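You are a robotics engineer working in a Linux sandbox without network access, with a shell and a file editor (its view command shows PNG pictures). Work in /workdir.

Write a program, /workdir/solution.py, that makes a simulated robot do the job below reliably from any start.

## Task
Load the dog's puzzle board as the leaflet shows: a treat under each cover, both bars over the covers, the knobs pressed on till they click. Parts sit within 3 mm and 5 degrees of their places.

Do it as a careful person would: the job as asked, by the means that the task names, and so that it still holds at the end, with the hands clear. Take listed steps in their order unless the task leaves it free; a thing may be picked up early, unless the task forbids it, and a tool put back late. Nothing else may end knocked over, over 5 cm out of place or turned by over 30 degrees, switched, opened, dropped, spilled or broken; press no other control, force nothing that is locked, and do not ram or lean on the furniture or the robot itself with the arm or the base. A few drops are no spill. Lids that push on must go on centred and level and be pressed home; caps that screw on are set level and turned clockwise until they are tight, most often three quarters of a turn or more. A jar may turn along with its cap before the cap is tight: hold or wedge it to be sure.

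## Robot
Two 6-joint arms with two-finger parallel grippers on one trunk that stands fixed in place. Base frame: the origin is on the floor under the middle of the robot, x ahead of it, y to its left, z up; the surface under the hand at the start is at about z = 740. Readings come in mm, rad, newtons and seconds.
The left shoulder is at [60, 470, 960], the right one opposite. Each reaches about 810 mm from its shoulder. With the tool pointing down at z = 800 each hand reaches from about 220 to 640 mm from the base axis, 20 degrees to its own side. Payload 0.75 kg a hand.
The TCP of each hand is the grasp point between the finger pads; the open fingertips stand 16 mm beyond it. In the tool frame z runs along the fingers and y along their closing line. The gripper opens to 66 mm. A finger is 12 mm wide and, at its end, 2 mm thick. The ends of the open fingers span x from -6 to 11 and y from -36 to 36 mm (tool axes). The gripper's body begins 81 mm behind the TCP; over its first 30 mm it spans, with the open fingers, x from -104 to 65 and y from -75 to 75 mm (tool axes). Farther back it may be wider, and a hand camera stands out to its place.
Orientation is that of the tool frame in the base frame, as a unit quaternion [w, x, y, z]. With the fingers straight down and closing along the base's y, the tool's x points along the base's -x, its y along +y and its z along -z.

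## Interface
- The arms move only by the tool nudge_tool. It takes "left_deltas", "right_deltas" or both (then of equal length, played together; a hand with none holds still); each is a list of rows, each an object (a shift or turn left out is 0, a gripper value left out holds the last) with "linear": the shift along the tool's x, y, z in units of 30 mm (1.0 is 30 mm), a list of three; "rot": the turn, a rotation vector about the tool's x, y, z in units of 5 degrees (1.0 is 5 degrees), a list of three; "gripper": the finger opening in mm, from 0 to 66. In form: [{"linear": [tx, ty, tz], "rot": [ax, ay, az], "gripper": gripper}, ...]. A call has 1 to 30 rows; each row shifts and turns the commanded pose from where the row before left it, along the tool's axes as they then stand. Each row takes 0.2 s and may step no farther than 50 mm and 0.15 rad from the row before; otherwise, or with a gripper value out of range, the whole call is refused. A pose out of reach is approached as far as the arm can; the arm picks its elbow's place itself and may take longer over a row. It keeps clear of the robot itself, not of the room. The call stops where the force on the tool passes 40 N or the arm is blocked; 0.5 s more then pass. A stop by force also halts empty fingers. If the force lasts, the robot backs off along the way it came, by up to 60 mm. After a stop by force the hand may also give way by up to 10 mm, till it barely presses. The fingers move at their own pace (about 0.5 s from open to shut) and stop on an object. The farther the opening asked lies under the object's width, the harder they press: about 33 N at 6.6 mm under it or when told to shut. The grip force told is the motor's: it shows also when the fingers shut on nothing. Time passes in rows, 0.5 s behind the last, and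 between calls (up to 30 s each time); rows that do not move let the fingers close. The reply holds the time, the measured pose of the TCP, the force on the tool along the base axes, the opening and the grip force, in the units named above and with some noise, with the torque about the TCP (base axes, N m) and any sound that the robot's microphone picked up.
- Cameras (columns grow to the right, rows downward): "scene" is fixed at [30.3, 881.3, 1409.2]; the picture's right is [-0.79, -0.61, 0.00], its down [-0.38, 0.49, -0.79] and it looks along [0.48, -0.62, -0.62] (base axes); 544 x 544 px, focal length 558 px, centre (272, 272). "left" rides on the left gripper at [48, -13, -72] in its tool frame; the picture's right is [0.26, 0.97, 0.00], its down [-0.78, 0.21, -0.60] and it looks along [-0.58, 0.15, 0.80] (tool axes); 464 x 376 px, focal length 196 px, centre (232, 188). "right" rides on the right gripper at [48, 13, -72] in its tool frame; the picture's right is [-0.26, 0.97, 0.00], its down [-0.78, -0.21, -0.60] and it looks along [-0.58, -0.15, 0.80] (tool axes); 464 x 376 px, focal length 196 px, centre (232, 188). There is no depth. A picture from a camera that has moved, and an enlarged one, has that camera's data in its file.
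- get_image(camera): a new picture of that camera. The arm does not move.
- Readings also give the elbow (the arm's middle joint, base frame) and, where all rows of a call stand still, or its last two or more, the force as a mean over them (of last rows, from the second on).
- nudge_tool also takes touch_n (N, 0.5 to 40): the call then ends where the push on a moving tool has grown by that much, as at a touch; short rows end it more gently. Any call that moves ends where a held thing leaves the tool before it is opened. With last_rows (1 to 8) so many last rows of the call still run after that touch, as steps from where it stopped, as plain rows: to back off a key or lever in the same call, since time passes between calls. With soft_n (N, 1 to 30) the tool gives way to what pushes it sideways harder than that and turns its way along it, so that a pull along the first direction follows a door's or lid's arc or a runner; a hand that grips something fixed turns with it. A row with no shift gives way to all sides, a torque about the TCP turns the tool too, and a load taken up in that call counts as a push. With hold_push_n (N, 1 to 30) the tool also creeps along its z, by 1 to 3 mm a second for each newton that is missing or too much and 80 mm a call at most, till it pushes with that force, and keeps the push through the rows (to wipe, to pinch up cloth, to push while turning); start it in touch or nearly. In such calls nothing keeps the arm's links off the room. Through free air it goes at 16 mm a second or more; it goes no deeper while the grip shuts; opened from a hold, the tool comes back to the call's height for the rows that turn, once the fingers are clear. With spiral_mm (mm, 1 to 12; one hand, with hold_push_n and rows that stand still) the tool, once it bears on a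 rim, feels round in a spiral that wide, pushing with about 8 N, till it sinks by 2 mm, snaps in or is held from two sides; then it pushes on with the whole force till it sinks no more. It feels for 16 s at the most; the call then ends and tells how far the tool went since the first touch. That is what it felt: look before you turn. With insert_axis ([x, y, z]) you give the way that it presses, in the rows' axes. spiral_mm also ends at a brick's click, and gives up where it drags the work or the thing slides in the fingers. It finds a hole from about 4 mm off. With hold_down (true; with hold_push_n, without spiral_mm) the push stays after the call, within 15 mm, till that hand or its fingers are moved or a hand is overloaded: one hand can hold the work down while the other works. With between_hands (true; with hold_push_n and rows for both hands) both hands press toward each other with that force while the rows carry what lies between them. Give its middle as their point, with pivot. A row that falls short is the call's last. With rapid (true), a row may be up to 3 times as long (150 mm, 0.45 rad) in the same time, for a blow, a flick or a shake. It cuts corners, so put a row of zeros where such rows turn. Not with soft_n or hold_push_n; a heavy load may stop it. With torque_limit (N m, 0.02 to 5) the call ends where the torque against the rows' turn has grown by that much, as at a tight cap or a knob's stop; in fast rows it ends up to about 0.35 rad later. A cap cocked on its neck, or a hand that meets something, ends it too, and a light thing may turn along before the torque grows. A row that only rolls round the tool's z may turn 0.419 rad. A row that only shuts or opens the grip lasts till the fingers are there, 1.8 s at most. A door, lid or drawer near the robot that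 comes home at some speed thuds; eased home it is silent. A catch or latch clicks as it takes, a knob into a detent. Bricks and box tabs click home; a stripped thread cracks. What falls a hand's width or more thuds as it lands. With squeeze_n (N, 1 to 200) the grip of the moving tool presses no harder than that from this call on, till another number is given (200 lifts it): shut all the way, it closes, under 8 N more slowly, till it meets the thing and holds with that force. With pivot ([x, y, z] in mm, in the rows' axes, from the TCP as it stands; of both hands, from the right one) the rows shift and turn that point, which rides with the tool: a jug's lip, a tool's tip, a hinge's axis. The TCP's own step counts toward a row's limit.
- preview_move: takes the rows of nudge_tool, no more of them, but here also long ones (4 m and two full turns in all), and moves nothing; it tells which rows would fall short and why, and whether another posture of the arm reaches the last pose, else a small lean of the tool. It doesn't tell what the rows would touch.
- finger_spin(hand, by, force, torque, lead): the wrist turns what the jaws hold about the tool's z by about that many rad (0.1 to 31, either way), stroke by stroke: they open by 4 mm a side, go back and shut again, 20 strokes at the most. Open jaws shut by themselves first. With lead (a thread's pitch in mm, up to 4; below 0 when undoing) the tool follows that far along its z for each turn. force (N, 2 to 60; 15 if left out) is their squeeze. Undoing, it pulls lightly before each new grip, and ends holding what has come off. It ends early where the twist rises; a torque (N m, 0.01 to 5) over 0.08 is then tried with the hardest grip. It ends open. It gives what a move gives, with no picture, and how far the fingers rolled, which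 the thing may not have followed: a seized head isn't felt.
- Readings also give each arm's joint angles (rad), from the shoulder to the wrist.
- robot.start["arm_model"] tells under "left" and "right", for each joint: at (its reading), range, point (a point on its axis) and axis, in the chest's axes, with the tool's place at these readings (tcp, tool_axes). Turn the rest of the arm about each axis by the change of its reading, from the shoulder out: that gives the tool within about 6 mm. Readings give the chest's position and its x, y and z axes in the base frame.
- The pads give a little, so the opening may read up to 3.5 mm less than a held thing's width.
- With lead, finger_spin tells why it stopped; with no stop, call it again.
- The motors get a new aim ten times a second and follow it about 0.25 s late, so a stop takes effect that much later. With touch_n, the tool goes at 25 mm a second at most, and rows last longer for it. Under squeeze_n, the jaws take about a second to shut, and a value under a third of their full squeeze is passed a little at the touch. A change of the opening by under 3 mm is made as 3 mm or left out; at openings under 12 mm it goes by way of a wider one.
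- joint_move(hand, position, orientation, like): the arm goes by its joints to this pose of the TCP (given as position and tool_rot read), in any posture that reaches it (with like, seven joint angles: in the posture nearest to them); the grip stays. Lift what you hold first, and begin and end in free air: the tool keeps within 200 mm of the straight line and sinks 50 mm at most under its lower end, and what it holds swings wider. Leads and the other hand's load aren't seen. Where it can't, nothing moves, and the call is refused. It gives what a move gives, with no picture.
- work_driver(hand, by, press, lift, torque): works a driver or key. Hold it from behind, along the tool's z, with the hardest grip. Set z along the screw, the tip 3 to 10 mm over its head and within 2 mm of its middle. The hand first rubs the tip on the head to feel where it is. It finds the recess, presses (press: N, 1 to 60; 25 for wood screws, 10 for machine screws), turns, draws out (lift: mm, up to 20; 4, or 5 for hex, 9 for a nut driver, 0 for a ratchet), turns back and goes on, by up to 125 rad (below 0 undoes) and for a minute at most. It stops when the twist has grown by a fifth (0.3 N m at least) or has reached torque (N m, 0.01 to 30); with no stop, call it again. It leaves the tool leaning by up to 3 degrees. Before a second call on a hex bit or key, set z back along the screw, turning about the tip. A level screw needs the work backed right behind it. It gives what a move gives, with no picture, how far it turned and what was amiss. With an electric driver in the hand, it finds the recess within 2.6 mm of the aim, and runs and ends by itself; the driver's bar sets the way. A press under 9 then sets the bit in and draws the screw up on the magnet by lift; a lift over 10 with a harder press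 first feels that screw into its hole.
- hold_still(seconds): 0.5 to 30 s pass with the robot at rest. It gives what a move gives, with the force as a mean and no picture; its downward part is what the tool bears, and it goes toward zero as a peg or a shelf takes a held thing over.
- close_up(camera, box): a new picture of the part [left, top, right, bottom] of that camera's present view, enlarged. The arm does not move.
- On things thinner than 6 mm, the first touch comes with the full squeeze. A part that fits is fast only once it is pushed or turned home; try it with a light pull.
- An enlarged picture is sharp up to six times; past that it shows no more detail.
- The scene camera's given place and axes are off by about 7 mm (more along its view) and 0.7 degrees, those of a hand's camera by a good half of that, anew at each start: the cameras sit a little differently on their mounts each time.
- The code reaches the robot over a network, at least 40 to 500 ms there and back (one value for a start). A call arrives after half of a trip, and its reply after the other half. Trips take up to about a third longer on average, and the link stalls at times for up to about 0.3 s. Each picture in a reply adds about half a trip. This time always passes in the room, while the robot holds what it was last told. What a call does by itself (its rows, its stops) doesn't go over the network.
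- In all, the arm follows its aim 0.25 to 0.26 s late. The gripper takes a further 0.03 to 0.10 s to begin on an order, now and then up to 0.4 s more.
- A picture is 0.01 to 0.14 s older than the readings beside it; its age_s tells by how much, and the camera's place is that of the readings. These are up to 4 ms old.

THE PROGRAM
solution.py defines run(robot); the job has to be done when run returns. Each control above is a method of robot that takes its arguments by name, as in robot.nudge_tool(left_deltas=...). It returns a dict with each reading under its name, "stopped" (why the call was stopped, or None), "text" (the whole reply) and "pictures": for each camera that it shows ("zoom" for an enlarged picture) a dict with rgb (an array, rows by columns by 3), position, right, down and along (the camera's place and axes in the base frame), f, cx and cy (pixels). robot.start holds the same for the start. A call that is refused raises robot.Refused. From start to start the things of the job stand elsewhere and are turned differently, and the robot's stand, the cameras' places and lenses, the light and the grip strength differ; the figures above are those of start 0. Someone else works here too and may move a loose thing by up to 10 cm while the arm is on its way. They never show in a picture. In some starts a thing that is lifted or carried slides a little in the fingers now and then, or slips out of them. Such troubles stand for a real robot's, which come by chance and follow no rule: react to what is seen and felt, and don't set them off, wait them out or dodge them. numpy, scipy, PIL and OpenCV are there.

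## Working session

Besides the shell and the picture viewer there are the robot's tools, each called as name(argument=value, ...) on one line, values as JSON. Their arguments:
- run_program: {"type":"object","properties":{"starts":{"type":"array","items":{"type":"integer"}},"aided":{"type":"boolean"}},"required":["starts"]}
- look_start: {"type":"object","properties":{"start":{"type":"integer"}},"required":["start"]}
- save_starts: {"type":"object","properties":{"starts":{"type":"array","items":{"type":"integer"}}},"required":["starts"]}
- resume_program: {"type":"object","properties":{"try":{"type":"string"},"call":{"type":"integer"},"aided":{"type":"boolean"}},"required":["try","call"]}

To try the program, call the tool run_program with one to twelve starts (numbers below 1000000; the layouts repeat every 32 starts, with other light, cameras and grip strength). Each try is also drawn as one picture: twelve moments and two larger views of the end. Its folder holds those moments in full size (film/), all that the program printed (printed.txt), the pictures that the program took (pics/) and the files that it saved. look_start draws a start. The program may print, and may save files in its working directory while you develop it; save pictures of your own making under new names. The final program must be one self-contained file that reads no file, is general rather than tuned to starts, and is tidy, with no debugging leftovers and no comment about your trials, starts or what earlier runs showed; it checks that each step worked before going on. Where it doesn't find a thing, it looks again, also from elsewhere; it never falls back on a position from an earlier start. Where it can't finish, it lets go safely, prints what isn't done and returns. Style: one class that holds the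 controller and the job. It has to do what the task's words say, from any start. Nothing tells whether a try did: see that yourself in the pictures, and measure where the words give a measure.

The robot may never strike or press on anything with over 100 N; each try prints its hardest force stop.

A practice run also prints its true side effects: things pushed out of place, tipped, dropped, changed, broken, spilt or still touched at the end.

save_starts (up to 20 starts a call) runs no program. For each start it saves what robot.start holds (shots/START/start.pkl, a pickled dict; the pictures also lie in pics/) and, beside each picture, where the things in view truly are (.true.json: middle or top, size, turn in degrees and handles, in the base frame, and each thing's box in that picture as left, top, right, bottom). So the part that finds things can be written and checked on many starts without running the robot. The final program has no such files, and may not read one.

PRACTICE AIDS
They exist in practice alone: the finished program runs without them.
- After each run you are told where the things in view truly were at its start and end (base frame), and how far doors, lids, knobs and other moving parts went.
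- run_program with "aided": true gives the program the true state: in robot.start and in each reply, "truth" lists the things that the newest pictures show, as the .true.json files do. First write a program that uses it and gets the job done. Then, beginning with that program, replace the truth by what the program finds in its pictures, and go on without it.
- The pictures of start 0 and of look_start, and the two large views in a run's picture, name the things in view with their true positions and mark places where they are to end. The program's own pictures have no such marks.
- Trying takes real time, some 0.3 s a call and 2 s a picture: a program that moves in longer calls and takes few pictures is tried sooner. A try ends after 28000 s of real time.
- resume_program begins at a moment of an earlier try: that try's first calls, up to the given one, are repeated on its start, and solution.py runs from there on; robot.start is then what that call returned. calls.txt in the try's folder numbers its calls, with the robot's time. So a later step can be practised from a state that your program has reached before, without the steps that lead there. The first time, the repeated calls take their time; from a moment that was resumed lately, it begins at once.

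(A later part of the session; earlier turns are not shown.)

```bash
cd /workdir && cat src/a_head.py src/b_arms.py
```

```text
"""Loads the dog's puzzle board: six treats, six covers, two bars and two knobs.

The hand cameras find every part by fitting its outline to the edges in their
pictures. Views of the board calibrate both arms at the start. The board is then
drawn within reach, and each part is measured on the table, again in the fingers
over its place, and once more after it has been let go.

Lengths are in mm and angles in rad. A pose is a 4 x 4 matrix; a thing's origin
is the middle of its underside.
"""
from types import SimpleNamespace as Record

import cv2
import numpy as np
from numpy.linalg import inv, norm
from scipy.optimize import least_squares
from scipy.spatial import ConvexHull
from scipy.spatial.transform import Rotation

DEGREE = np.pi / 180
UP = np.array([0., 0., 1.])


# Poses

def shift(x, y, z):
    x, y, z = np.broadcast_arrays(x, y, z)
    pose = np.tile(np.eye(4), x.shape + (1, 1))
    pose[..., :3, 3] = np.stack([x, y, z], -1)
    return pose


def turn(axis, angle):
    i, j = (axis + 1) % 3, (axis + 2) % 3
    pose = np.tile(np.eye(4), np.shape(angle) + (1, 1))
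    pose[..., i, i] = pose[..., j, j] = np.cos(angle)
    pose[..., j, i], pose[..., i, j] = np.sin(angle), -np.sin(angle)
    return pose


def from_twist(twist):
    pose = shift(*twist[:3])
    pose[:3, :3] = Rotation.from_rotvec(twist[3:]).as_matrix()
    return pose


def to_twist(pose):
    return np.r_[pose[:3, 3], Rotation.from_matrix(pose[:3, :3]).as_rotvec()]


def carry(pose, points):
    return np.asarray(points) @ pose[:3, :3].T + pose[:3, 3]


def unit(vectors):
    return vectors / norm(vectors, axis=-1, keepdims=True)


def raised(pose, height):
    return shift(0, 0, height) @ pose


def heading(pose):
    return np.arctan2(pose[1, 0], pose[0, 0])


def tilt(pose):
    return np.arccos(np.clip(pose[2, 2], -1, 1))


def flat(pose):
    """A pose's place and heading on the table, as complex numbers."""
    return complex(*pose[:2, 3]), np.exp(1j * heading(pose))


def apart(one, other):
    return norm(one[:2, 3] - other[:2, 3])


def levelled(pose, height):
    return shift(*pose[:2, 3], height) @ turn(2, heading(pose))


def pointing(yaw, lean):
    """The fingers point down, leaning towards the compass direction yaw."""
    return turn(2, yaw) @ turn(1, np.pi - np.asarray(lean))


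# The arm, from its shoulder: waist, shoulder, elbow, forearm roll, wrist pitch, wrist roll

UPPER_ARM, ELBOW_OFFSET, FOREARM, HAND = 300., 59.5, 300., 199.8
JOINT_RANGE = np.array([[-1.5, -1.2, .48, -1.7, .22, -2.85], [1.5, 1.2, 2.9, 1.7, 2.1, 2.85]])
PLATFORM_FRONT, PLATFORM_TOP = 170., 835.


def forward(q):
    return (turn(2, q[..., 0]) @ turn(1, q[..., 1]) @ shift(ELBOW_OFFSET, 0, UPPER_ARM)
            @ turn(1, q[..., 2]) @ shift(0, 0, FOREARM)
            @ turn(2, q[..., 3]) @ turn(1, q[..., 4]) @ turn(2, q[..., 5]) @ shift(0, 0, HAND))


def inverse(pose):
    wrist = pose[..., :3, 3] - HAND * pose[..., :3, 2]
    upper, kink = np.hypot(ELBOW_OFFSET, UPPER_ARM), np.arctan2(ELBOW_OFFSET, UPPER_ARM)
    cosine = ((wrist ** 2).sum(-1) - upper ** 2 - FOREARM ** 2) / (2 * upper * FOREARM)
    bend = np.arccos(np.clip(cosine, -1, 1))
    waist = np.arctan2(wrist[..., 1], wrist[..., 0])
    shoulder = (np.arctan2(norm(wrist[..., :2], axis=-1), wrist[..., 2]) - kink
                - np.arctan2(FOREARM * np.sin(bend), upper + FOREARM * np.cos(bend)))
    rest = turn(1, -shoulder - bend - kink) @ turn(2, -waist) @ pose
    return np.stack([waist, shoulder, bend + kink, np.arctan2(rest[..., 1, 2], rest[..., 0, 2]),
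                     np.arccos(np.clip(rest[..., 2, 2], -1, 1)),
                     np.arctan2(rest[..., 2, 1], -rest[..., 2, 0])], -1)


def within_range(q, spare=0.):
    return ((q > JOINT_RANGE[0] + spare) & (q < JOINT_RANGE[1] - spare)).all(-1)


def jacobian(q, point=(0, 0, 0)):
    """How a point of the tool shifts, and how the tool turns, with each joint."""
    pose, nudged = forward(q), forward(q + 1e-5 * np.eye(6))
    return np.array([np.r_[carry(p, point) - carry(pose, point), to_twist(p @ inv(pose))[3:]]
                     for p in nudged]).T / 1e-5


# Shapes. An outline is a list of sides, each given by its outward normal and its distance.

def polygon(distances, first=0.):
    angles = first * DEGREE + np.arange(len(distances)) * 2 * np.pi / len(distances)
    return np.c_[np.cos(angles), np.sin(angles), distances]


def ellipse(a, b, count=24):
    sides = polygon(np.ones(count), 180 / count) * [b, a, a * b]
    return sides / norm(sides[:, :2], axis=1, keepdims=True)


def rectangle(a, b, corner):
    x, y, _ = polygon(np.zeros(16)).T
    return np.c_[x, y, (a - corner) * abs(x) + (b - corner) * abs(y) + corner]


def ring(outline, grow, z, at=(0, 0)):
    pairs = np.stack([outline, np.roll(outline, -1, 0)], 1)
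    corners = np.linalg.solve(pairs[..., :2], pairs[..., 2:] + grow)[..., 0] + at
    return np.c_[corners, np.full(len(corners), z)]


def solid(colour, points):
    """A convex body. One without a colour is not looked for; it only hides other things."""
    return Record(colour=colour, points=points,
                  planes=np.unique(ConvexHull(points).equations.round(4), axis=0))


def prism(colour, outline, profile, at=(0, 0)):
    return solid(colour, np.vstack([ring(outline, grow, z, at) for grow, z in profile]))


def rim(colour, points, bevel=0., by_tint=0.):
    """An edge of a top face, which lies to the left of it. It shows by its shade, and so much by its tint."""
    return Record(colour=colour, points=points, bevel=bevel, by_tint=by_tint)


def dotted(loop, pitch):
    """Evenly spaced points along a closed line, and its direction at each."""
    sides = np.roll(loop, -1, 0) - loop
    lengths = norm(sides, axis=1)
    ends = np.cumsum(lengths)
    marks = np.arange(pitch / 2, ends[-1], pitch)
    k = np.searchsorted(ends, marks)
    return loop[k] + sides[k] * (1 - (ends[k] - marks) / lengths[k])[:, None], sides[k]


def pierces(body, eye, points, margin, depth):
    """Whether the rays from the eye, drawn depth times as far as the points, meet the body."""
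    outside = body.planes[:, :3] @ eye + body.planes[:, 3] - margin
    rate = (points - eye) @ body.planes[:, :3].T + 1e-9
    crossing = -outside / rate
    return (np.where(rate < 0, crossing, 0).max(1, initial=0)
            < np.where(rate > 0, crossing, np.inf).min(1, initial=depth))


# The gripper: a finger's sections as (z, least x, greatest x, thickness), then boxes behind them

FINGER = [(17.5, -3, 8, 2), (-25, -12, 17, 19), (-42, -19, 23, 31), (-66, -21, 21, 27)]
GRIPPER_BOXES = [((-28, 28), (-75, 75), (-111, -78)), ((42, 66), (-24, 24), (-92, -69)),
                 ((-104, -25), (-25, 25), (-150, -95))]
PAD = np.array([2.5, 0., 11.])


def finger_section(section, gap, side):
    z, low, high, thickness = section
    return np.array([[x, side * (gap / 2 + y), z]
                     for x, y in ((low, 0), (high, 0), (high, thickness), (low, thickness))])


def gripper_points(gap):
    levels = [np.array([np.interp(-z, [-s[0] for s in FINGER], column) for column in zip(*FINGER)])
              for z in np.arange(FINGER[0][0], FINGER[-1][0], -7.)]
    points = [dotted(finger_section(level, gap, side), 6)[0] for level in levels for side in (-1, 1)]
    for box in GRIPPER_BOXES:
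        axes = [np.linspace(low, high, int((high - low) / 14) + 2) for low, high in box]
        points.append(np.stack(np.meshgrid(*axes), -1).reshape(-1, 3))
    return np.vstack(points)


def gripper_body(kind):
    """What has to stay clear of things as this kind of part is let go: all but the fingertips."""
    points = gripper_points(kind.width + kind.spare)
    return points[points[:, 2] < -15]


# The puzzle

TINTS = {'table': (-.17, -.07), 'white': (0, 0), 'wood': (.25, -.38), 'brown': (.33, -.25),
         'red': (.98, -.04), 'blue': (-.5, .58), 'yellow': (.2, -1.19), 'green': (-.62, -.54),
         'orange': (.66, -.72), 'purple': (.27, .66)}
GLARE = {'brown': (.17, -.08)}
BOARD_TOP, RECESS_FLOOR, WELL_FLOOR, COLLAR_TOP, POST_TOP = 39., 30., 8., 44., 70.
POSTS = [(116, -46), (-116, 46)]
BAR_HOLES = [(-111, 0), (-35, 0), (41, 0), (111, 0)]


def top_face(colour, outline, edge, pitch, solids=()):
    """How a part looks where its sides are in deep shade."""
    return Record(outline=outline, rims=[rim(colour, edge)], pitch=pitch,
                  solids=[solid(None, body.points) for body in solids])


def cover_kind(colour, outline, symmetry, well):
    plate = prism(colour, outline, [(-1.3, 0), (0, 1.3), (0, 12), (-1, 13)])
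    stem = prism(colour, ellipse(6.8, 6.8, 16), [(0, 13), (0, 35.5), (-1.6, 38)])
    return Record(colour=colour, outline=outline, symmetry=symmetry, solids=[plate, stem], rims=[],
                  seated=top_face(colour, outline, ring(outline, 0, 12.4), 1.5, [stem]),
                  pitch=1.5, height=38, face=11, floor=0, width=14, tips=18., sides=24, squeeze=200, spare=14,
                  well=well, seats=[shift(*well, RECESS_FLOOR)], entry=9., release=0.,
                  firmness=(1.5, .7, 1), limits=(2.5, 2.9, 7.5, 5.5 if symmetry < 24 else 360))


# A kind tells how a part looks (face: the height at which it is sought), how it is gripped (tips: the
# fingertips' height on it), and how far above its seat it begins to enter and is let go.
COVERS = {
    'round cover': cover_kind('red', ellipse(25.45, 25.45), 24, (-106, -46)),
    'square cover': cover_kind('blue', polygon([23.4, 31.3] * 4), 4, (-30, -46)),
    'triangle cover': cover_kind('yellow', polygon([32.1, 20.2] * 3, 90), 3, (46, -46)),
    'pentagon cover': cover_kind('purple', polygon([23.6] * 5, -90), 5, (-46, 46)),
    'oval cover': cover_kind('orange', ellipse(30.2, 20.4), 2, (30, 46)),
    'hexagon cover': cover_kind('green', polygon([25.4] * 6, 90), 6, (106, 46))}
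WELLS = [kind.well for kind in COVERS.values()]
TREAT_OUTLINE, BAR_OUTLINE = rectangle(8.6, 8.6, 3), rectangle(135, 16, 5.5)
TREAT = Record(colour='brown', outline=TREAT_OUTLINE, symmetry=4, rims=[],
               solids=[prism('brown', TREAT_OUTLINE, [(-2.3, 0), (0, 3), (0, 14), (-2.3, 17)])],
               seated=top_face('brown', TREAT_OUTLINE, ring(TREAT_OUTLINE, 0, 15), 1.),
               pitch=1., height=17, face=13, floor=2, width=17, tips=9.5, sides=4, squeeze=4, spare=3.5,
               seats=[shift(*well, WELL_FLOOR) for well in WELLS], entry=22., release=6., firmness=(1, .4, 1))
BAR = Record(colour='brown', outline=BAR_OUTLINE, symmetry=1,
             solids=[prism(None, BAR_OUTLINE, [(0, 0), (0, 14)])],
             rims=[rim('brown', ring(ellipse(10, 10), 0, 14, hole)[::-1], 1.5, 1.) for hole in BAR_HOLES]
             + [rim('brown', ring(BAR_OUTLINE, 0, 14), 0., 1.)],
             pitch=2.5, height=14, face=10, floor=0, width=32, tips=3., sides=2, squeeze=200, spare=14,
             seats=[turn(2, yaw) @ shift(5, -46, COLLAR_TOP) for yaw in (0, np.pi)], entry=26., release=0.,
             firmness=(.1, .3, .7), limits=(6, 3.5, 6, 3),
             pull=Record(holes=BAR_HOLES, tips=8., slack=4., reach=725.))
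KNOB = Record(colour='white', outline=ellipse(15, 15), symmetry=24, rims=[],
              solids=[prism('white', ellipse(14.65, 14.65), [(-1.5, 0), (0, 2), (0, 20), (-3.4, 26)])],
              pitch=1.5, height=26, face=13, floor=0, width=30, tips=6., sides=24, squeeze=200, spare=14,
              seats=[shift(*post, COLLAR_TOP + BAR.height) for post in POSTS], entry=12., release=0.,
              firmness=(1, .7, 1), limits=(4, 7, 10, 360))
BAR.seated, KNOB.seated = BAR, KNOB
BAR_ENDS = Record(outline=BAR_OUTLINE, solids=BAR.solids, rims=BAR.rims[:1] + BAR.rims[3:], pitch=2.5)
BAR_MIDDLE = Record(outline=BAR_OUTLINE, solids=[], rims=BAR.rims[1:3], pitch=1.5)


def board_kind(covered=()):
    """The board, with these kinds of cover in their recesses."""
    outline = rectangle(150, 95, 9)
    rims = [rim('wood', ring(outline, 0, BOARD_TOP))]
    solids = [prism(None, outline, [(0, 0), (0, BOARD_TOP - 2)])]
    for post in POSTS:
        solids.append(prism(None, ellipse(7, 7, 12), [(0, BOARD_TOP), (0, POST_TOP)], post))
    for kind in COVERS.values():
        if any(kind is other for other in covered):
            rims.append(rim(kind.colour, carry(kind.seats[0], kind.seated.rims[0].points)))
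            solids.append(solid(None, carry(kind.seats[0], kind.seated.solids[0].points)))
        else:
            rims.append(rim('wood', ring(kind.outline, 2.4, BOARD_TOP, kind.well)[::-1], 1.5))
    return Record(colour='wood', outline=outline, symmetry=1, rims=rims, solids=solids, pitch=3.,
                  height=POST_TOP, face=BOARD_TOP, pull=Record(holes=WELLS, tips=20., slack=18., reach=625.))


# Pictures

def chroma(rgb):
    logs = np.log(rgb + 4)
    return logs[..., ::2] - logs[..., 1:2]


def likeness(rgb, cast, colour):
    """Near 1 where the tint is nearer to this colour than to any other, in light or shade."""
    tint = chroma(rgb) - cast

    def distance(*tints):
        return np.min([norm(tint - np.clip(tint @ pure / (pure @ pure + 1e-6), .8, 1.4)[..., None] * pure, axis=-1)
                       for pure in np.float32(tints)], 0)

    own = distance(*(tints[colour] for tints in (TINTS, GLARE) if colour in tints))
    return 1 / (1 + (own / (distance(*(TINTS[name] for name in TINTS if name != colour)) + 1e-4)) ** 4)


def pixels(view, points):
    seen = carry(inv(view.pose), points)
    return (view.centre + view.focal * seen[..., :2] / np.maximum(seen[..., 2:], 1e-3)).astype(np.float32)


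def near(views, pose, distance):
    return [view for view in views if norm((view.pose - pose)[:3, 3]) < distance]


def shown(view, spots):
    """Whether these pixels lie in the picture and clear of the fingers."""
    height, width = view.open.shape
    return view.open[np.clip(spots[..., 1], 0, height - 1).astype(int),
                     np.clip(spots[..., 0], 0, width - 1).astype(int)] > 0


def sampled(view, spots):
    spots = np.clip(spots, -9, 9999)
    return cv2.remap(view.rgb, spots[..., 0], spots[..., 1], cv2.INTER_LINEAR,
                     borderMode=cv2.BORDER_REPLICATE)


def contour(view, kind, pose, screens):
    """Yields the visible stretches of a thing's edges: points and outward normals in its frame."""
    camera = inv(pose) @ view.pose
    eye = camera[:3, 3]
    loops = [(edge, None) for edge in kind.rims]
    for body in kind.solids:
        seen = carry(inv(camera), body.points)
        ahead = seen[:, 2] > 8
        if body.colour and ahead.sum() > 3:
            hull = cv2.convexHull(np.float32(seen[ahead, :2] / seen[ahead, 2:]), clockwise=True,
                                  returnPoints=False)[:, 0]
            loops.append((rim(body.colour, body.points[ahead][hull], by_tint=1.), body))
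    for edge, owner in loops:
        points, ways = dotted(edge.points, kind.pitch)
        bevel = edge.bevel
        if bevel:
            lip = bevel * (unit(np.cross(ways, UP)) - UP)
            points = points + lip * ((np.cross(points - eye, ways) * lip).sum(1) > 0)[:, None]
< truncated lines 351-395 >
...urns, DEGREE)][:, None]
    return seen.T @ seen


def standing(sideways, height, tipped, turned):
    return belief((sideways, sideways, height), (tipped, tipped, turned))


def track(views, kind, guess, prior, spans, screens=()):
    """Fits a thing's pose to its edges, seeking them within each span in turn.

    The score is the share of its visible edges that were found; share is their length in girths.
    """
    pose = guess
    for span in spans:
        rows = np.vstack([edges(view, kind, pose, span, screens) for view in views])
        slopes = np.c_[rows[:, 3:6], np.cross(rows[:, :3], rows[:, 3:6])]
        offset, pixel, found = rows[:, 6:].T
        move, strayed = np.zeros(6), to_twist(inv(guess) @ pose)
        for slack in (3, 2, 1, 1, 1):
            miss = (offset - slopes @ move) / (slack * np.maximum(span / 6, .6 * pixel))
            weight = found / (1 + miss ** 2) / (.4 + pixel) ** 2
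            info = slopes.T @ (slopes * weight[:, None])
            move = np.linalg.solve(info + prior, slopes.T @ (weight * offset) - prior @ strayed)
        pose = pose @ from_twist(move)
    good = (found * (abs(offset - slopes @ move) < .5 + .8 * pixel)).sum()
    girth = len(dotted(ring(kind.outline, 0, 0), kind.pitch)[0])
    return Record(pose=pose, info=info, score=good / max(len(rows), 12), share=good / girth,
                  visible=len(rows) / girth)


# A map of the table top

CELL = 3.
CELLS = np.stack(np.meshgrid(np.arange(150, 930, CELL), np.arange(-810, 810, CELL), indexing='ij'), -1)


def cell_of(points):
    index = np.round((points[..., :2] - CELLS[0, 0]) / CELL).astype(int)
    return tuple(np.clip(index[..., k], 0, CELLS.shape[k] - 1) for k in (0, 1))


def paint(grid, points, value):
    corners = np.int32(np.round((points[:, 1::-1] - CELLS[0, 0, ::-1]) / CELL * 16))
    cv2.fillConvexPoly(grid, cv2.convexHull(corners), value, shift=4)


def stencil(kind, yaw):
    """Scores up to 2 where the thing's outline is filled and has an empty band around it."""
    size = int(norm(ring(kind.outline, 18, 0), axis=1).max() / CELL) + 1
    spots = np.stack(np.mgrid[-size:size + 1, -size:size + 1], -1) * CELL @ turn(2, yaw)[:2, :2]
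    beyond = (spots @ kind.outline[:, :2].T - kind.outline[:, 2]).max(-1)
    inside, band = beyond < -1, (beyond > 5) & (beyond < 16)
    return np.float32(inside / inside.sum() - band / band.sum())


def slides(kind, middles, facings, room, shoulders):
    """Where straight pulls by each hole can bring a thing from these flat poses, by a free way."""
    edge = dotted(ring(kind.outline, 0, 0), 16)[0][:, :2] @ [1, 1j]
    holes = np.array(kind.pull.holes) @ [1, 1j]

    def reached(spots):
        distances = abs(spots[:, None] - shoulders)
        return (distances > 240) & (distances < kind.pull.reach)

    def clearance(middle, facing):
        points = middle[:, None] + facing[:, None] * edge
        return room[cell_of(np.stack([points.real, points.imag], -1))].min(1)

    steps = 10 * np.exp(1j * np.arange(0, 360, 15) * DEGREE)
    origin, hole, step = (grid.ravel() for grid in np.meshgrid(np.arange(len(middles)), holes, steps))
    least = np.minimum(clearance(middles, facings) - 1, 12)
    middle, facing, ends = middles[origin], facings[origin], []
    able = reached(middle + facing * hole)
    for count in range(1, 31):
        lever = facing * hole
        facing = facing * np.exp(1j * (lever.conj() * step).imag / (kind.outline[0, 2] ** 2 + abs(hole) ** 2))
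        middle = middle + lever + step - facing * hole
        able &= reached(middle + facing * hole)
        free = able.any(1) & (clearance(middle, facing) > least[origin].clip(0))
        origin, hole, step, middle, facing, able = (row[free] for row in (origin, hole, step, middle, facing, able))
        ends.append((origin, hole, count * step, middle, facing))
    columns = map(np.concatenate, zip(*ends[2:]))
    return Record(**dict(zip(('origin', 'hole', 'way', 'middle', 'facing'), columns)))


# Joint friction: how far the command must lead a joint that moves, to either side of its rest
FRICTION = np.array([.003, .022, .0085, .0035, .005, .0045])
TRAVEL_HEIGHT = 96.
FARTHEST_VIEW = 580.  # keeps the hand short of the leaflet
STEEPEST = 30  # degrees of lean with which a part is still fitted
COARSE, FINE = (14, 10, 7, 5, 3, 2, 1.5), (5, 3, 2, 1.5, 1.5)
UNCALIBRATED, ON_TABLE = standing(30, 15, 4, 30), standing(8, .7, .25, 3)
LEVEL, ASKEW = standing(30, 1.5, 1, 30), standing(30, 15, 15, 30)


class PuzzleLoader:
    """The controller and the job. A step that fails raises RuntimeError and is tried anew."""

    def __init__(self, robot):
        self.robot = robot
        self.table = 740.
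        self.arms = []
        for hand, sign in (('left', -1), ('right', 1)):
            model = robot.start['arm_model'][hand]
            shoulder = shift(*np.round(np.add(model['point'][1], robot.start['chest position'])))
            self.arms.append(Record(
                hand=hand, signs=np.array([sign, 1, 1, sign, 1, sign]), shoulder=shoulder, base=shoulder,
                offsets=np.zeros(6), mount=np.eye(4), cast=np.zeros(2, np.float32), lenses=[],
                aim=None, way=np.zeros(6), bias=np.zeros(6), parked=False, held=None, hold=None))
        self.shoulders = np.array([flat(arm.shoulder)[0] for arm in self.arms])
        self.read(robot.start)
        self.board = Record(name='board', kind=board_kind(), pose=None, seat=None, lost=False)
        kinds = [('treat', TREAT)] * 6 + list(COVERS.items()) + [('bar', BAR)] * 2 + [('knob', KNOB)] * 2
        self.parts = [Record(name=name, kind=kind, pose=None, last=None, seat=None, done=False,
                             clicked=False, grasps=0, misses=0, looks=0) for name, kind in kinds]
        self.pressed = None
        self.bare = np.zeros(CELLS.shape[:2], bool)
        self.dice = np.random.default_rng(0)

    # Moving the arms

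    def read(self, reply):
        self.reply = reply
        for arm in self.arms:
            q = np.array(reply[arm.hand + '_joint angles'])[[0, 1, 3, 4, 5, 6]] * arm.signs
            miss = reply[arm.hand + '_position'] - (arm.shoulder @ forward(q))[:3, 3]
            slopes = jacobian(q)[:3]
            arm.q = q + slopes.T @ np.linalg.solve(slopes @ slopes.T + 4e4 * np.eye(3), miss)
            arm.gap = reply[arm.hand + '_finger_gap']
            arm.force = np.array(reply[arm.hand + '_wrist_force'])

    def call(self, control, **arguments):
        try:
            self.read(getattr(self.robot, control)(**arguments))
        except self.robot.Refused as refusal:
            raise RuntimeError(f'{control} was refused: {refusal}') from None
        if self.pressed and 'snap' in self.reply['text']:
            self.pressed.clicked = True
        return self.reply

    @staticmethod
    def tool(arm, q=None):
        """Where the tool truly is at these joint readings."""
        return arm.base @ forward((arm.q if q is None else q) + arm.offsets)

    @staticmethod
    def joints(arm, pose):
        """The joint readings at which the tool truly has this pose."""
        return inverse(inv(arm.base) @ pose) - arm.offsets

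    @staticmethod
    def lead(arm, q):
        """How far the command has to be ahead of the joints, against friction and weight."""
        pose = forward(q)
        load = norm(pose[:2, 3] - HAND * pose[:2, 2]) / 500
        return (arm.way * FRICTION + [0, -.026, -.005, 0, 0, 0] + arm.bias) * [1, load, 1, 1, 1, 1]

    def anchor(self, arm):
        """Gives the arm an absolute command where it stands, so that relative rows can follow."""
        arm.way = np.zeros(6)
        aim = arm.q + self.lead(arm, arm.q)
        pose = arm.shoulder @ forward(aim)
        x, y, z, w = Rotation.from_matrix(pose[:3, :3]).as_quat()
        self.call('joint_move', hand=arm.hand, position=pose[:3, 3].tolist(), orientation=[w, x, y, z],
                  like=np.insert(aim * arm.signs, 2, 0).tolist())
        arm.aim = aim

    def nudge(self, arm, rows, **options):
        """Plays these rows. A stop leaves the command unknown, so the arm is then anchored."""
        stop = self.call('nudge_tool', **{arm.hand + '_deltas': rows}, **options)['stopped']
        slipped = stop and arm.held and 'left the tool' in stop
        if slipped:
            self.forget(self.release(arm))
        if stop or 'hold_push_n' in options:
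            self.anchor(arm)
        if slipped:
            raise RuntimeError(f'a part has slipped out of the {arm.hand} hand')
        return stop

    def send(self, arm, aims):
        """Plays these joint commands as rows."""
        rows = []
        for aim in aims:
            whole = to_twist(inv(forward(arm.aim)) @ forward(aim))
            count = 1 + int(max(norm(whole[:3]) / 42, norm(whole[3:]) / .13))
            poses = forward(np.linspace(arm.aim, aim, count + 1))
            for step in map(to_twist, inv(poses[:-1]) @ poses[1:]):
                rows.append({'linear': (step[:3] / 30).tolist(), 'rot': (step[3:] / DEGREE / 5).tolist()})
            arm.aim = aim
        arm.parked = False
        for first in range(0, len(rows), 30):
            if stop := self.nudge(arm, rows[first:first + 30]):
                raise RuntimeError(f'the {arm.hand} arm was stopped: {stop}')

    def push(self, arm, force, slant=0., **options):
        """Bears down with this force, slanted towards the shoulder against the joints' friction."""
        tool = self.tool(arm)
        way = slant * unit((arm.shoulder - tool)[:3, 3] * [1, 1, 0]) - UP
        self.nudge(arm, [{}] * 12, hold_push_n=force, insert_axis=(unit(way) @ tool[:3, :3]).tolist(), **options)

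    def glide(self, arm, goals, pace=25.):
        """Moves through these poses by at most pace a row, keeping to the heights between them."""
        if not within_range(self.joints(arm, goals[-1]), -.1):
            raise RuntimeError(f'the {arm.hand} arm cannot reach there')
        aims, q = [], arm.q
        for goal in goals:
            start, end = self.tool(arm, q), self.joints(arm, goal)
            count = 1 + int(max(norm(goal[:3, 3] - start[:3, 3]) / pace, abs(end - q).max() / .11))
            poses = self.tool(arm, np.linspace(q, end, count + 1)[1:])
            line = np.linspace(start[:3, 3], goal[:3, 3], count + 1)[1:]
            axes = slice(0, 3) if apart(start, goal) < 60 and abs(end - q)[3:].max() < .5 else slice(2, 3)
            poses[:, axes, 3] = line[:, axes]
            for step in self.joints(arm, poses):
                arm.way = np.where(abs(step - q) > 4e-4, np.sign(step - q), arm.way)
                q = step
                aims.append(q + self.lead(arm, q))
            aims.append(aims[-1])
        self.send(arm, aims)

    def trim(self, arm, goal, point, pace=4.):
        """Makes a small move of a point of the tool, by as few of the stickier joints as will do."""
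        slopes, now = jacobian(arm.q + arm.offsets, point), self.tool(arm)
        error = np.r_[carry(goal, point) - carry(now, point), to_twist(goal @ inv(now))[3:]]
        slack = np.array([.15, .15, 1.2, .7 * DEGREE, .7 * DEGREE, .2 * DEGREE])
        for free in ([3, 4, 5], [0, 3, 4, 5], [1, 3, 4, 5], [0, 1, 3, 4, 5], [0, 2, 3, 4, 5], range(6)):
            move = np.zeros(6)
            move[free] = np.linalg.lstsq(slopes[:, free] / slack[:, None], error / slack, rcond=None)[0]
            if (abs(slopes @ move - error) < slack).all():
                break
        way = np.where(abs(move) > 8e-4, np.sign(move), arm.way)
        before = self.lead(arm, arm.q)
        arm.way = way
        start = arm.aim + .85 * (self.lead(arm, arm.q) - before)
        count = 1 + int(norm(error[:3]) / pace)
        self.send(arm, [start + move * min(k / count, 1) for k in range(1, count + 2)])

    def settle(self, arm, goal, point=PAD, within=.7):
        """Trims until the point is that near its goal sideways, and the tool is set right."""
        for _ in range(7):
            now = self.tool(arm)
            miss, twist = carry(goal, point) - carry(now, point), to_twist(goal @ inv(now))[3:] / DEGREE
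            if (norm(miss[:2]) < within and abs(miss[2]) < 2.5
                    and norm(twist[:2]) < 1.3 and abs(twist[2]) < .7 * within):
                return
            self.trim(arm, raised(goal, -miss[2] * (abs(miss[2]) < 2.5)), point)

    def descend(self, arm, goal, point, guided=0.):
        """Lowers a point of the tool to its goal; gives up where it is held up.

        Over the last guided mm, the part is left to find its own way sideways.
        """
        lag = 0.
        while lag < (5 if arm.force[2] > 6 else 13):
            now = self.tool(arm)
            height = (carry(now, point) - carry(goal, point))[2]
            if height < 1.25:
                return True
            step = height / np.ceil(height / 11)
            self.trim(arm, raised(goal, height - step) if height > guided else raised(now, -step), point)
            lag += step - (carry(now, point) - carry(self.tool(arm), point))[2]
        return False

    def relax(self, arm):
        """Takes all push out of the command, so that the tool stays put when it lets go."""
        arm.way = np.zeros(6)
        self.send(arm, [arm.q + self.lead(arm, arm.q)])

    def rise(self, arm, height):
        self.glide(arm, [raised(self.tool(arm), height)], 8)

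    def underside(self, arm, pose):
        """The lowest height of the gripper and what it holds, with the tool at this pose."""
        points = gripper_points(arm.gap)
        if arm.held:
            points = np.vstack([points, carry(arm.hold, arm.held.kind.solids[0].points)])
        return carry(pose, points)[:, 2].min()

    def aloft(self, arm, pose):
        return raised(pose, max(0., self.table + TRAVEL_HEIGHT - self.underside(arm, pose)))

    def travel(self, arm, goal):
        """Goes up, over everything on the table and down, with the other arm out of the way."""
        for other in self.arms:
            if other is not arm:
                self.park(other)
        now = self.tool(arm)
        self.glide(arm, [self.aloft(arm, now), self.aloft(arm, goal), goal])
        if norm((goal - self.tool(arm))[:3, 3]) > 18:
            self.anchor(arm)
            raise RuntimeError(f'the {arm.hand} arm fell short')
        arm.bias += .3 * (self.joints(arm, goal) - arm.q).clip(-.012, .012)

    def park(self, arm):
        if not arm.parked:
            outward = -.25 * arm.signs[0]
            goal = arm.shoulder @ turn(2, outward) @ shift(290, 0, 100) @ pointing(0, 0)
            self.glide(arm, [self.aloft(arm, self.tool(arm)), goal], 35)
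            arm.parked = True

    def grip(self, arm, gap, squeeze=200):
        self.nudge(arm, [{'gripper': gap}], squeeze_n=squeeze)

    def release(self, arm):
        """Books the held part as lying where the arm has it now."""
        part, arm.held = arm.held, None
        part.pose = self.tool(arm) @ arm.hold
        return part
```

```bash
cd /workdir && sed -n 345,400p src/a_head.py; cat src/c_sight.py
```

```text
    for edge, owner in loops:
        points, ways = dotted(edge.points, kind.pitch)
        bevel = edge.bevel
        if bevel:
            lip = bevel * (unit(np.cross(ways, UP)) - UP)
            points = points + lip * ((np.cross(points - eye, ways) * lip).sum(1) > 0)[:, None]
        clear = shown(view, pixels(view, carry(pose, points)))
        points, ways, clear = points[clear], ways[clear], clear[clear]
        for body in kind.solids:
            if body is not owner:
                blends = owner is not None and body.colour == edge.colour
                clear &= ~pierces(body, eye, points, *((.7, np.inf) if blends else (-.2 - bevel, .99)))
        for screen in screens:
            into = inv(screen.pose) @ pose
            for body in screen.kind.solids:
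                clear &= ~pierces(body, carry(into, eye), carry(into, points), 1.5, .97)
        if clear.any():
            yield edge, owner is None, points[clear], unit(np.cross(points - eye, ways)[clear])


def edges(view, kind, pose, span, screens):
    """Seeks each edge point along its normal; a row holds point, normal, offset, pixel size, found."""
    rows = [np.zeros((0, 9))]
    for edge, is_rim, points, normals in contour(view, kind, pose, screens):
        places, across = carry(pose, points), normals @ pose[:3, :3].T
        pixel = .5 / norm(pixels(view, places + .5 * across) - pixels(view, places), axis=1)
        stride = np.maximum(span / 16, .4 * pixel)
        offsets = stride[:, None] * np.arange(-20, 21)
        rgb = sampled(view, pixels(view, places[:, None] + offsets[..., None] * across[:, None]))
        alike = likeness(rgb, view.arm.cast, edge.colour)
        change = rgb[:, 3:-5] - rgb[:, 5:-3]
        strength = edge.by_tint * norm(change, axis=2) * (alike[:, :-8] - alike[:, 8:]).clip(0)
        if is_rim:
            channel = np.insert(TINTS[edge.colour], 1, 0).argmax()
            bright = alike * rgb[..., channel]
            strength += np.sqrt((bright[:, 3:-5] - bright[:, 5:-3]).clip(0)
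                                * (change[..., channel] + .3 * norm(change, axis=2)).clip(0))
        before, at, after = strength[:, :-2], strength[:, 1:-1], strength[:, 2:]
        peaks = at * ((at >= before) & (at > after))
        best = np.arange(len(points)), peaks.argmax(1)
        between = .5 * (before - after)[best] / np.minimum((before - 2 * at + after)[best], -1e-6)
        offset = (best[1] - 15 + between.clip(-.5, .5)) * stride
        rows.append(np.c_[points, normals, offset, pixel, peaks[best] > 3])
    return np.vstack(rows)


def belief(shifts, turns, frame=np.eye(4)):
    """How firmly a guess is held that may be off by so many mm and degrees in this frame of the thing."""
    rotation, place = inv(frame)[:3, :3], inv(frame)[:3, 3]
    seen = np.block([[rotation, np.cross(place, rotation.T).T], [np.zeros((3, 3)), rotation]])
    seen /= np.r_[shifts, np.multiply(turns, DEGREE)][:, None]
    return seen.T @ seen


def standing(sideways, height, tipped, turned):
    return belief((sideways, sideways, height), (tipped, tipped, turned))
    # Seeing

    def look(self, arm):
        """Takes a picture with the hand's camera, whose place also tells the joints more finely."""
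        picture = self.robot.get_image(camera=arm.hand)['pictures'][arm.hand]
        camera = shift(*picture['position'])
        camera[:3, :3] = Rotation.from_matrix(
            np.array([picture['right'], picture['down'], picture['along']]).T).as_matrix()
        arm.lenses.append(to_twist(inv(arm.shoulder @ forward(arm.q)) @ camera))
        arm.lens = from_twist(np.median(arm.lenses, 0))
        arm.q = inverse(inv(arm.shoulder) @ camera @ inv(arm.lens))
        view = Record(arm=arm, q=arm.q, gap=arm.gap, lens=arm.lens, focal=picture['f'],
                      centre=np.array([picture['cx'], picture['cy']]) - .5,
                      rgb=cv2.GaussianBlur(np.float32(picture['rgb']), (0, 0), .7))
        self.orient(view)
        return view

    def orient(self, view):
        """Works out where the camera stood and which pixels the fingers leave open."""
        tool = self.tool(view.arm, view.q)
        view.pose = tool @ view.arm.mount @ view.lens
        hidden = np.zeros(view.rgb.shape[:2], np.uint8)
        for side in (-1, 1):
            sections = [carry(tool, finger_section(section, view.gap, side)) for section in FINGER]
            for pair in zip(sections, sections[1:]):
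                spots = np.int32(np.clip(pixels(view, np.vstack(pair)), -9999, 9999))
                cv2.fillConvexPoly(hidden, cv2.convexHull(spots), 1)
        margin = 2 * int(view.focal / (90 if view.arm.offsets.any() else 16)) + 1
        view.open = np.pad(1 - cv2.dilate(hidden, np.ones((margin, margin)))[3:-3, 3:-3], 3)

    def from_above(self, view, height):
        """The picture laid out on the map, for that height, and the cells that it shows."""
        places = np.dstack([CELLS, np.full(CELLS.shape[:2], self.table + height)])
        spots = pixels(view, places)
        steep = unit(view.pose[:3, 3] - places)[..., 2] > .42
        return sampled(view, spots), shown(view, spots) & steep & (CELLS[..., 0] > PLATFORM_FRONT)

    def balance(self, arm, views):
        """Takes the camera's colour cast from the commonest tint before the robot, the table's."""
        middle = (abs(CELLS - [470, 0]) < [230, 520]).all(-1)
        tints = np.vstack([chroma(rgb[known & middle]) for rgb, known in
                           (self.from_above(view, 0) for view in views)])
        tint = np.median(tints, 0)
        for reach in (.3, .15, .08, .05, .05):
            tint = np.median(tints[norm(tints - tint, axis=1) < reach], 0)
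        arm.cast = np.float32(tint - TINTS['table'])

    def note_bare(self, view):
        rgb, known = self.from_above(view, 0)
        self.bare |= known & (likeness(rgb, view.arm.cast, 'table') > .5)

    def things(self, without=None):
        """The things whose place is known, brought up to date with the board and the hands."""
        for part in self.parts:
            if part.seat is not None:
                part.pose = self.board.pose @ part.seat
        for arm in self.arms:
            if arm.held:
                arm.held.pose = self.tool(arm) @ arm.hold
        return [thing for thing in [self.board] + self.parts
                if thing is not without and thing.pose is not None]

    def screens(self, thing):
        """The other things that may stand between a camera and this one."""
        return [other for other in self.things(thing)
                if thing is not self.board or other.seat is None or other.kind.width > 20]

    def spot(self, view, kind, level=0., prior=LEVEL):
        """Every fit of this kind of thing that the view bears out, standing level above the table."""
        rgb, known = self.from_above(view, level + kind.face)
        signal = np.float32(known * (2 * likeness(rgb, view.arm.cast, kind.colour) - 1))
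        long = kind.symmetry == 1
        yaws = np.arange(0, np.pi, 5 * DEGREE) if long else np.arange(0, 2 * np.pi / kind.symmetry, .35)
        if not hasattr(kind, 'stencils'):
            kind.stencils = [stencil(kind, yaw) for yaw in yaws]
        scores = np.array([cv2.filter2D(signal, -1, pattern, borderType=cv2.BORDER_CONSTANT)
                           for pattern in kind.stencils])
        fits = []
        for _ in range(10):
            k, i, j = np.unravel_index(scores.argmax(), scores.shape)
            if scores[k, i, j] < .8:
                break
            place = shift(*CELLS[i, j], self.table + level)
            tries = [yaws[k], yaws[k] + np.pi] if long else yaws
            spans = COARSE[2 * (kind is TREAT):]
            screens = [thing for thing in self.things() if thing.seat is not None and thing.kind is BAR]
            fits.append(max((track([view], kind, place @ turn(2, yaw), prior, spans, screens) for yaw in tries),
                            key=lambda fit: fit.score))
            taken = np.zeros(known.shape, np.uint8)
            paint(taken, carry(place @ turn(2, yaws[k]), ring(kind.outline, 16, 0) * (1 + .4 * long)), 1)
            scores[:, taken > 0] = 0
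        return [fit for fit in fits if fit.score > .7 and fit.share > .5 - .25 * bool(screens)]

    def sight(self, views, kind):
        """Fits of this kind of part as it stands on the table, each from a single view."""
        return [fit for view in views for fit in self.spot(view, kind, kind.floor)]

    def hunt(self, views, kind):
        """Fits of this kind of part at any height and tilt, scored by how well all views bear them out."""
        fits, screens = [], self.things()
        for level, prior in ((kind.floor, LEVEL), (BOARD_TOP, LEVEL), (12, ASKEW), (36, ASKEW), (60, ASKEW)):
            for fit in (fit for view in views for fit in self.spot(view, kind, level, prior)):
                if self.plausible(kind, fit.pose):
                    checks = [track([view], kind, fit.pose, standing(3, 3, 1, 2), FINE, screens)
                              for view in near(views, fit.pose, 470)]
                    scores = [check.score - norm((check.pose - fit.pose)[:3, 3]) / 60
                              for check in checks if check.visible > .4]
                    if len(scores) > (level != kind.floor):
                        fit.score = np.mean(scores) - .07 * (prior is ASKEW)
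                        fits.append(fit)
        return [fit for fit in fits if fit.score > .62]

    def take_stock(self, views, finder):
        """Gives a pose to each missing part that the finder makes out in these views."""
        for kind in {id(part.kind): part.kind for part in self.parts if part.pose is None}.values():
            for fit in sorted(finder(views, kind), key=lambda fit: -fit.score - .2 * min(fit.share, 1)):
                part = next((part for part in self.parts if part.kind is kind and part.pose is None), None)
                if part and self.plausible(kind, fit.pose):
                    part.seat = next((seat for seat in self.fittings(kind) if norm(
                        to_twist(inv(self.board.pose @ seat) @ fit.pose) / ([5] * 3 + [.2] * 3)) < 1.4), None)
                    part.pose = self.right_way_round(views, fit.pose) if kind is BAR else fit.pose

    def plausible(self, kind, pose):
        """Whether a new find is within reach, and not just a piece of something that is known."""
        middle = carry(pose, [0, 0, kind.face / 2])
        for other in self.things():
            inside = carry(inv(other.pose), middle)
            beyond = (other.kind.outline[:, :2] @ inside[:2] - other.kind.outline[:, 2]).max()
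            if beyond < 7 and -7 < inside[2] < min(other.kind.face + 3, RECESS_FLOOR - 3):
                return False
        corners = carry(pose, ring(kind.outline, 0, 0))[:, :2] @ [1, 1j]
        return abs(np.subtract.outer(corners, self.shoulders)).min() < 735

    @staticmethod
    def right_way_round(views, pose):
        """A bar's pose with its uneven middle holes where the views show them; None if they don't."""
        ways, scores = turn(2, np.array([0, np.pi])), np.zeros(2)
        for view in views:
            fit = track([view], BAR_ENDS, pose, standing(5, 1.5, .5, 3), COARSE[2:])
            if fit.visible > .9 and fit.score > .75:
                scores += [track([view], BAR_MIDDLE, fit.pose @ way, standing(*[.01] * 4), (2.5,)).score
                           for way in ways]
        return pose @ ways[scores.argmax()] if np.ptp(scores) > .35 else None

    def forget(self, thing):
        if thing is self.board:
            thing.lost = True
        else:
            thing.last, thing.pose, thing.seat, thing.looks = thing.pose[:3, 3], None, None, 0

    def refit(self, views, thing, prior, least=.7, looks=None):
        """Measures a thing anew, near where it should be; tells whether it is there."""
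        screens = self.screens(thing)
        fit = track(views, looks or thing.kind, thing.pose, prior, FINE, screens)
        if fit.score < .88:
            fit = max(fit, track(views, looks or thing.kind, thing.pose, prior, COARSE, screens),
                      key=lambda fit: fit.score)
        if fit.score > least:
            thing.pose = fit.pose
        return fit.score > least

    def refit_board(self, view):
        self.board.pose = levelled(self.board.pose, self.table)
        self.board.lost = not self.refit([view], self.board, ON_TABLE, .55)
        if self.board.lost:
            raise RuntimeError('the board is not where it was')

    def viewpoint(self, arm, target, swing, elevation, distance, roll):
        """The tool pose from which the camera sees the target, above the fingers in its picture."""
        bearing = swing + np.arctan2(*(target - arm.shoulder[:3, 3])[1::-1])
        lens = arm.lens[:3, 3]
        ray = unit(np.array([-.27, -lens[1] / 150, 1.]))
        pose = pointing(bearing, np.pi / 2 - elevation - np.arcsin(-ray[0])) @ turn(2, roll)
        return shift(*target) @ pose @ shift(*-(lens + distance * ray))

    def look_from(self, arm, pose):
        self.travel(arm, pose)
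        if not arm.held and arm.gap < 60:
            self.grip(arm, 66)
        return self.look(arm)

    def circle(self, target, height, rolls):
        """Yields views of the target from different sides, as steep as an arm can take them."""
        arm = next((arm for arm in self.arms if arm.held), None) or min(
            self.arms, key=lambda arm: norm(target - arm.shoulder[:3, 3]) + 90 * arm.parked)
        for roll in sorted(rolls, reverse=bool(arm.q[5] > 0)):
            roll += self.dice.uniform(-.2, .2)
            for elevation in np.arange(80, 20, -5) * DEGREE:
                pose = self.aloft(arm, self.viewpoint(arm, target, 0, elevation, height / np.sin(elevation), roll))
                if within_range(self.joints(arm, pose), .12) and pose[0, 3] < FARTHEST_VIEW:
                    yield self.look_from(arm, pose)
                    break

    def sweep(self, arm, twist=0.):
        """Pictures of all the table that lies within this arm's reach."""
        views = []
        for radius, lean, bearings in ((400, -5, (-.25, .4, 1.)), (520, 25, (.85, .35, -.1))):
            for bearing in bearings:
                swing = turn(2, arm.signs[0] * (bearing + twist / 2))
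                pose = arm.shoulder @ swing @ shift(radius, 0, 20) @ pointing(twist, lean * DEGREE)
                views.append(self.look_from(arm, pose))
        return views

    def search(self, part):
        """Looks for a missing part where it was last, and at every third try all over the table."""
        part.looks += 1
        if part.last is not None and part.looks % 3:
            target = np.r_[part.last[:2] + self.dice.uniform(-40, 40, 2) * (part.looks > 1), self.table + 20]
            views = list(self.circle(target, 310 if part.kind is BAR else 240, (-1.1, 0, 1.1)))
        else:
            views = [view for arm in self.arms for view in self.sweep(arm, self.dice.uniform(-.5, .5))]
        for other in self.things(self.board):
            if other.seat is None:
                fits = [track([view], other.kind, other.pose, standing(8, 2, 1, 10), spans, self.screens(other))
                        for view in near(views, other.pose, 330) for spans in (FINE, COARSE)]
                if max((fit.score for fit in fits if fit.visible > .7), default=1) < .55:
                    self.forget(other)
        for view in views:
            self.notice_treats(view)
        self.take_stock(views, self.hunt)

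    def notice_treats(self, view):
        """Counts the treats that the view shows in wells taken for empty; tells whether there were any."""
        held = [arm.held for arm in self.arms if arm.held]
        loose = [part for part in self.parts if part.kind is TREAT and part.seat is None
                 and not any(part is other for other in held)]
        fits = [(seat, track([view], TREAT.seated, self.board.pose @ seat, standing(4, 2, 1, 20), COARSE[2:], held))
                for seat in self.vacancies(TREAT) if near([view], self.board.pose @ seat, 280)]
        filled = [seat for seat, fit in fits if fit.score > .8 and fit.share > .72]
        for seat, part in zip(filled, sorted(loose, key=lambda part: part.pose is not None)):
            part.seat, part.pose, part.done = seat, self.board.pose @ seat, True
        return bool(filled and loose)

    def find_board(self, views, prior=LEVEL):
        fits = [fit for view in views for fit in self.spot(view, self.board.kind, prior=prior)]
        if fits:
            self.board.pose = max(fits, key=lambda fit: fit.score + .05 * fit.share).pose
        return bool(fits)

    def regain_board(self):
        """Looks for the board where it should be, and failing that all over the table."""
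        for view in self.circle(self.board.pose[:3, 3], 320, [self.dice.uniform(-1, 1)]):
            self.note_bare(view)
            if self.refit([view], self.board, standing(10, 1.5, .5, 5), .75) or self.find_board([view]):
                self.board.lost = False
                return
        self.board.lost = not self.find_board([view for arm in self.arms for view in self.sweep(arm)])

    def study_board(self, arm, count=8):
        """Views the board from the most varied postures, and fits it in each view."""
        target = carry(self.board.pose, [0, 0, BOARD_TOP])
        poses = np.array([self.viewpoint(arm, target, swing, elevation * DEGREE, distance, roll)
                          for swing in (-.9, -.45, 0, .45, .9) for elevation in (42, 55, 70, 85)
                          for distance in (230, 280) for roll in (-1.1, -.5, 0, .5, 1.1)])
        postures = self.joints(arm, poses)
        usable = (within_range(postures, .15) & (poses[:, 2, 3] > self.table + 125)
                  & (poses[:, 0, 3] < FARTHEST_VIEW))
        poses, postures = poses[usable], postures[usable] * [2, 1.5, 1, 1.5, 1.5, .7]
        chosen = [norm(postures - postures.mean(0), axis=1).argmin()]
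        while len(chosen) < count:
            chosen.append(norm(postures[:, None] - postures[chosen], axis=2).min(1).argmax())
        sightings = []
        for k in chosen[:1] + sorted(chosen[1:], key=lambda k: postures[k, 5]):
            view = self.look_from(arm, poses[k])
            guesses = [fit.pose for fit in self.spot(view, self.board.kind, prior=UNCALIBRATED)]
            fits = [track([view], self.board.kind, guess, standing(30, 30, 5, 5), (20,) + COARSE)
                    for guess in guesses + [self.board.pose]]
            fit = max(fits, key=lambda fit: fit.score)
            if fit.score > .8 and fit.share > .6:
                doubt = inv(fit.info) + np.diag([.3] * 3 + [.001] * 3) ** 2
                sightings.append(Record(view=view, camera=inv(fit.pose) @ view.pose,
                                        weight=inv(np.linalg.cholesky(doubt))))
        return sightings

    def calibrate(self, sightings):
        """Fits joint offsets and camera mounts so that all sightings show one level board."""
        rough = levelled(self.board.pose, self.table)
        doubt = np.r_[50, 50, 4, .2, np.tile(np.r_[[.02, .008, .008, .04, .04, .04], [3.5] * 3, [.005] * 5], 2)]

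        def misses(values):
            self.board.pose = rough @ shift(*values[:3]) @ turn(2, values[3])
            for arm, own in zip(self.arms, values[4:].reshape(2, -1)):
                arm.offsets, arm.mount = own[:6], from_twist(own[6:12])
                arm.base = arm.shoulder @ turn(0, own[12]) @ turn(1, own[13])
            return np.array([s.weight @ to_twist(s.camera @ inv(
                self.tool(s.view.arm, s.view.q) @ s.view.arm.mount @ s.view.lens) @ self.board.pose)
                for s in sightings])

        best = least_squares(lambda x: np.r_[misses(x * doubt).ravel(), x], np.zeros(len(doubt)),
                             loss='soft_l1', f_scale=3).x
        agree = norm(misses(best * doubt), axis=1) < 8
        self.table = self.board.pose[2, 3]
        return all(sum(ok for ok, s in zip(agree, sightings) if s.view.arm is arm) >= 6 for arm in self.arms)

    def survey(self):
        """Calibrates the arms on the board and finds the parts."""
        views, twist = [], self.dice.uniform(-.3, .3) * bool(self.arms[0].lenses)
        for arm in self.arms:
            self.anchor(arm)
        for arm in self.arms:
            own = self.sweep(arm, twist)
            self.balance(arm, own)
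            views += own
        if not self.find_board(views, UNCALIBRATED):
            raise RuntimeError('the board is not to be seen')
        sightings = [sighting for arm in self.arms[::-1] for sighting in self.study_board(arm)]
        if not (sightings and self.calibrate(sightings)):
            raise RuntimeError('the views of the board do not agree')
        views += [sighting.view for sighting in sightings]
        for view in views:
            self.orient(view)
            self.note_bare(view)
        self.take_stock(views, self.sight)
        return True
```

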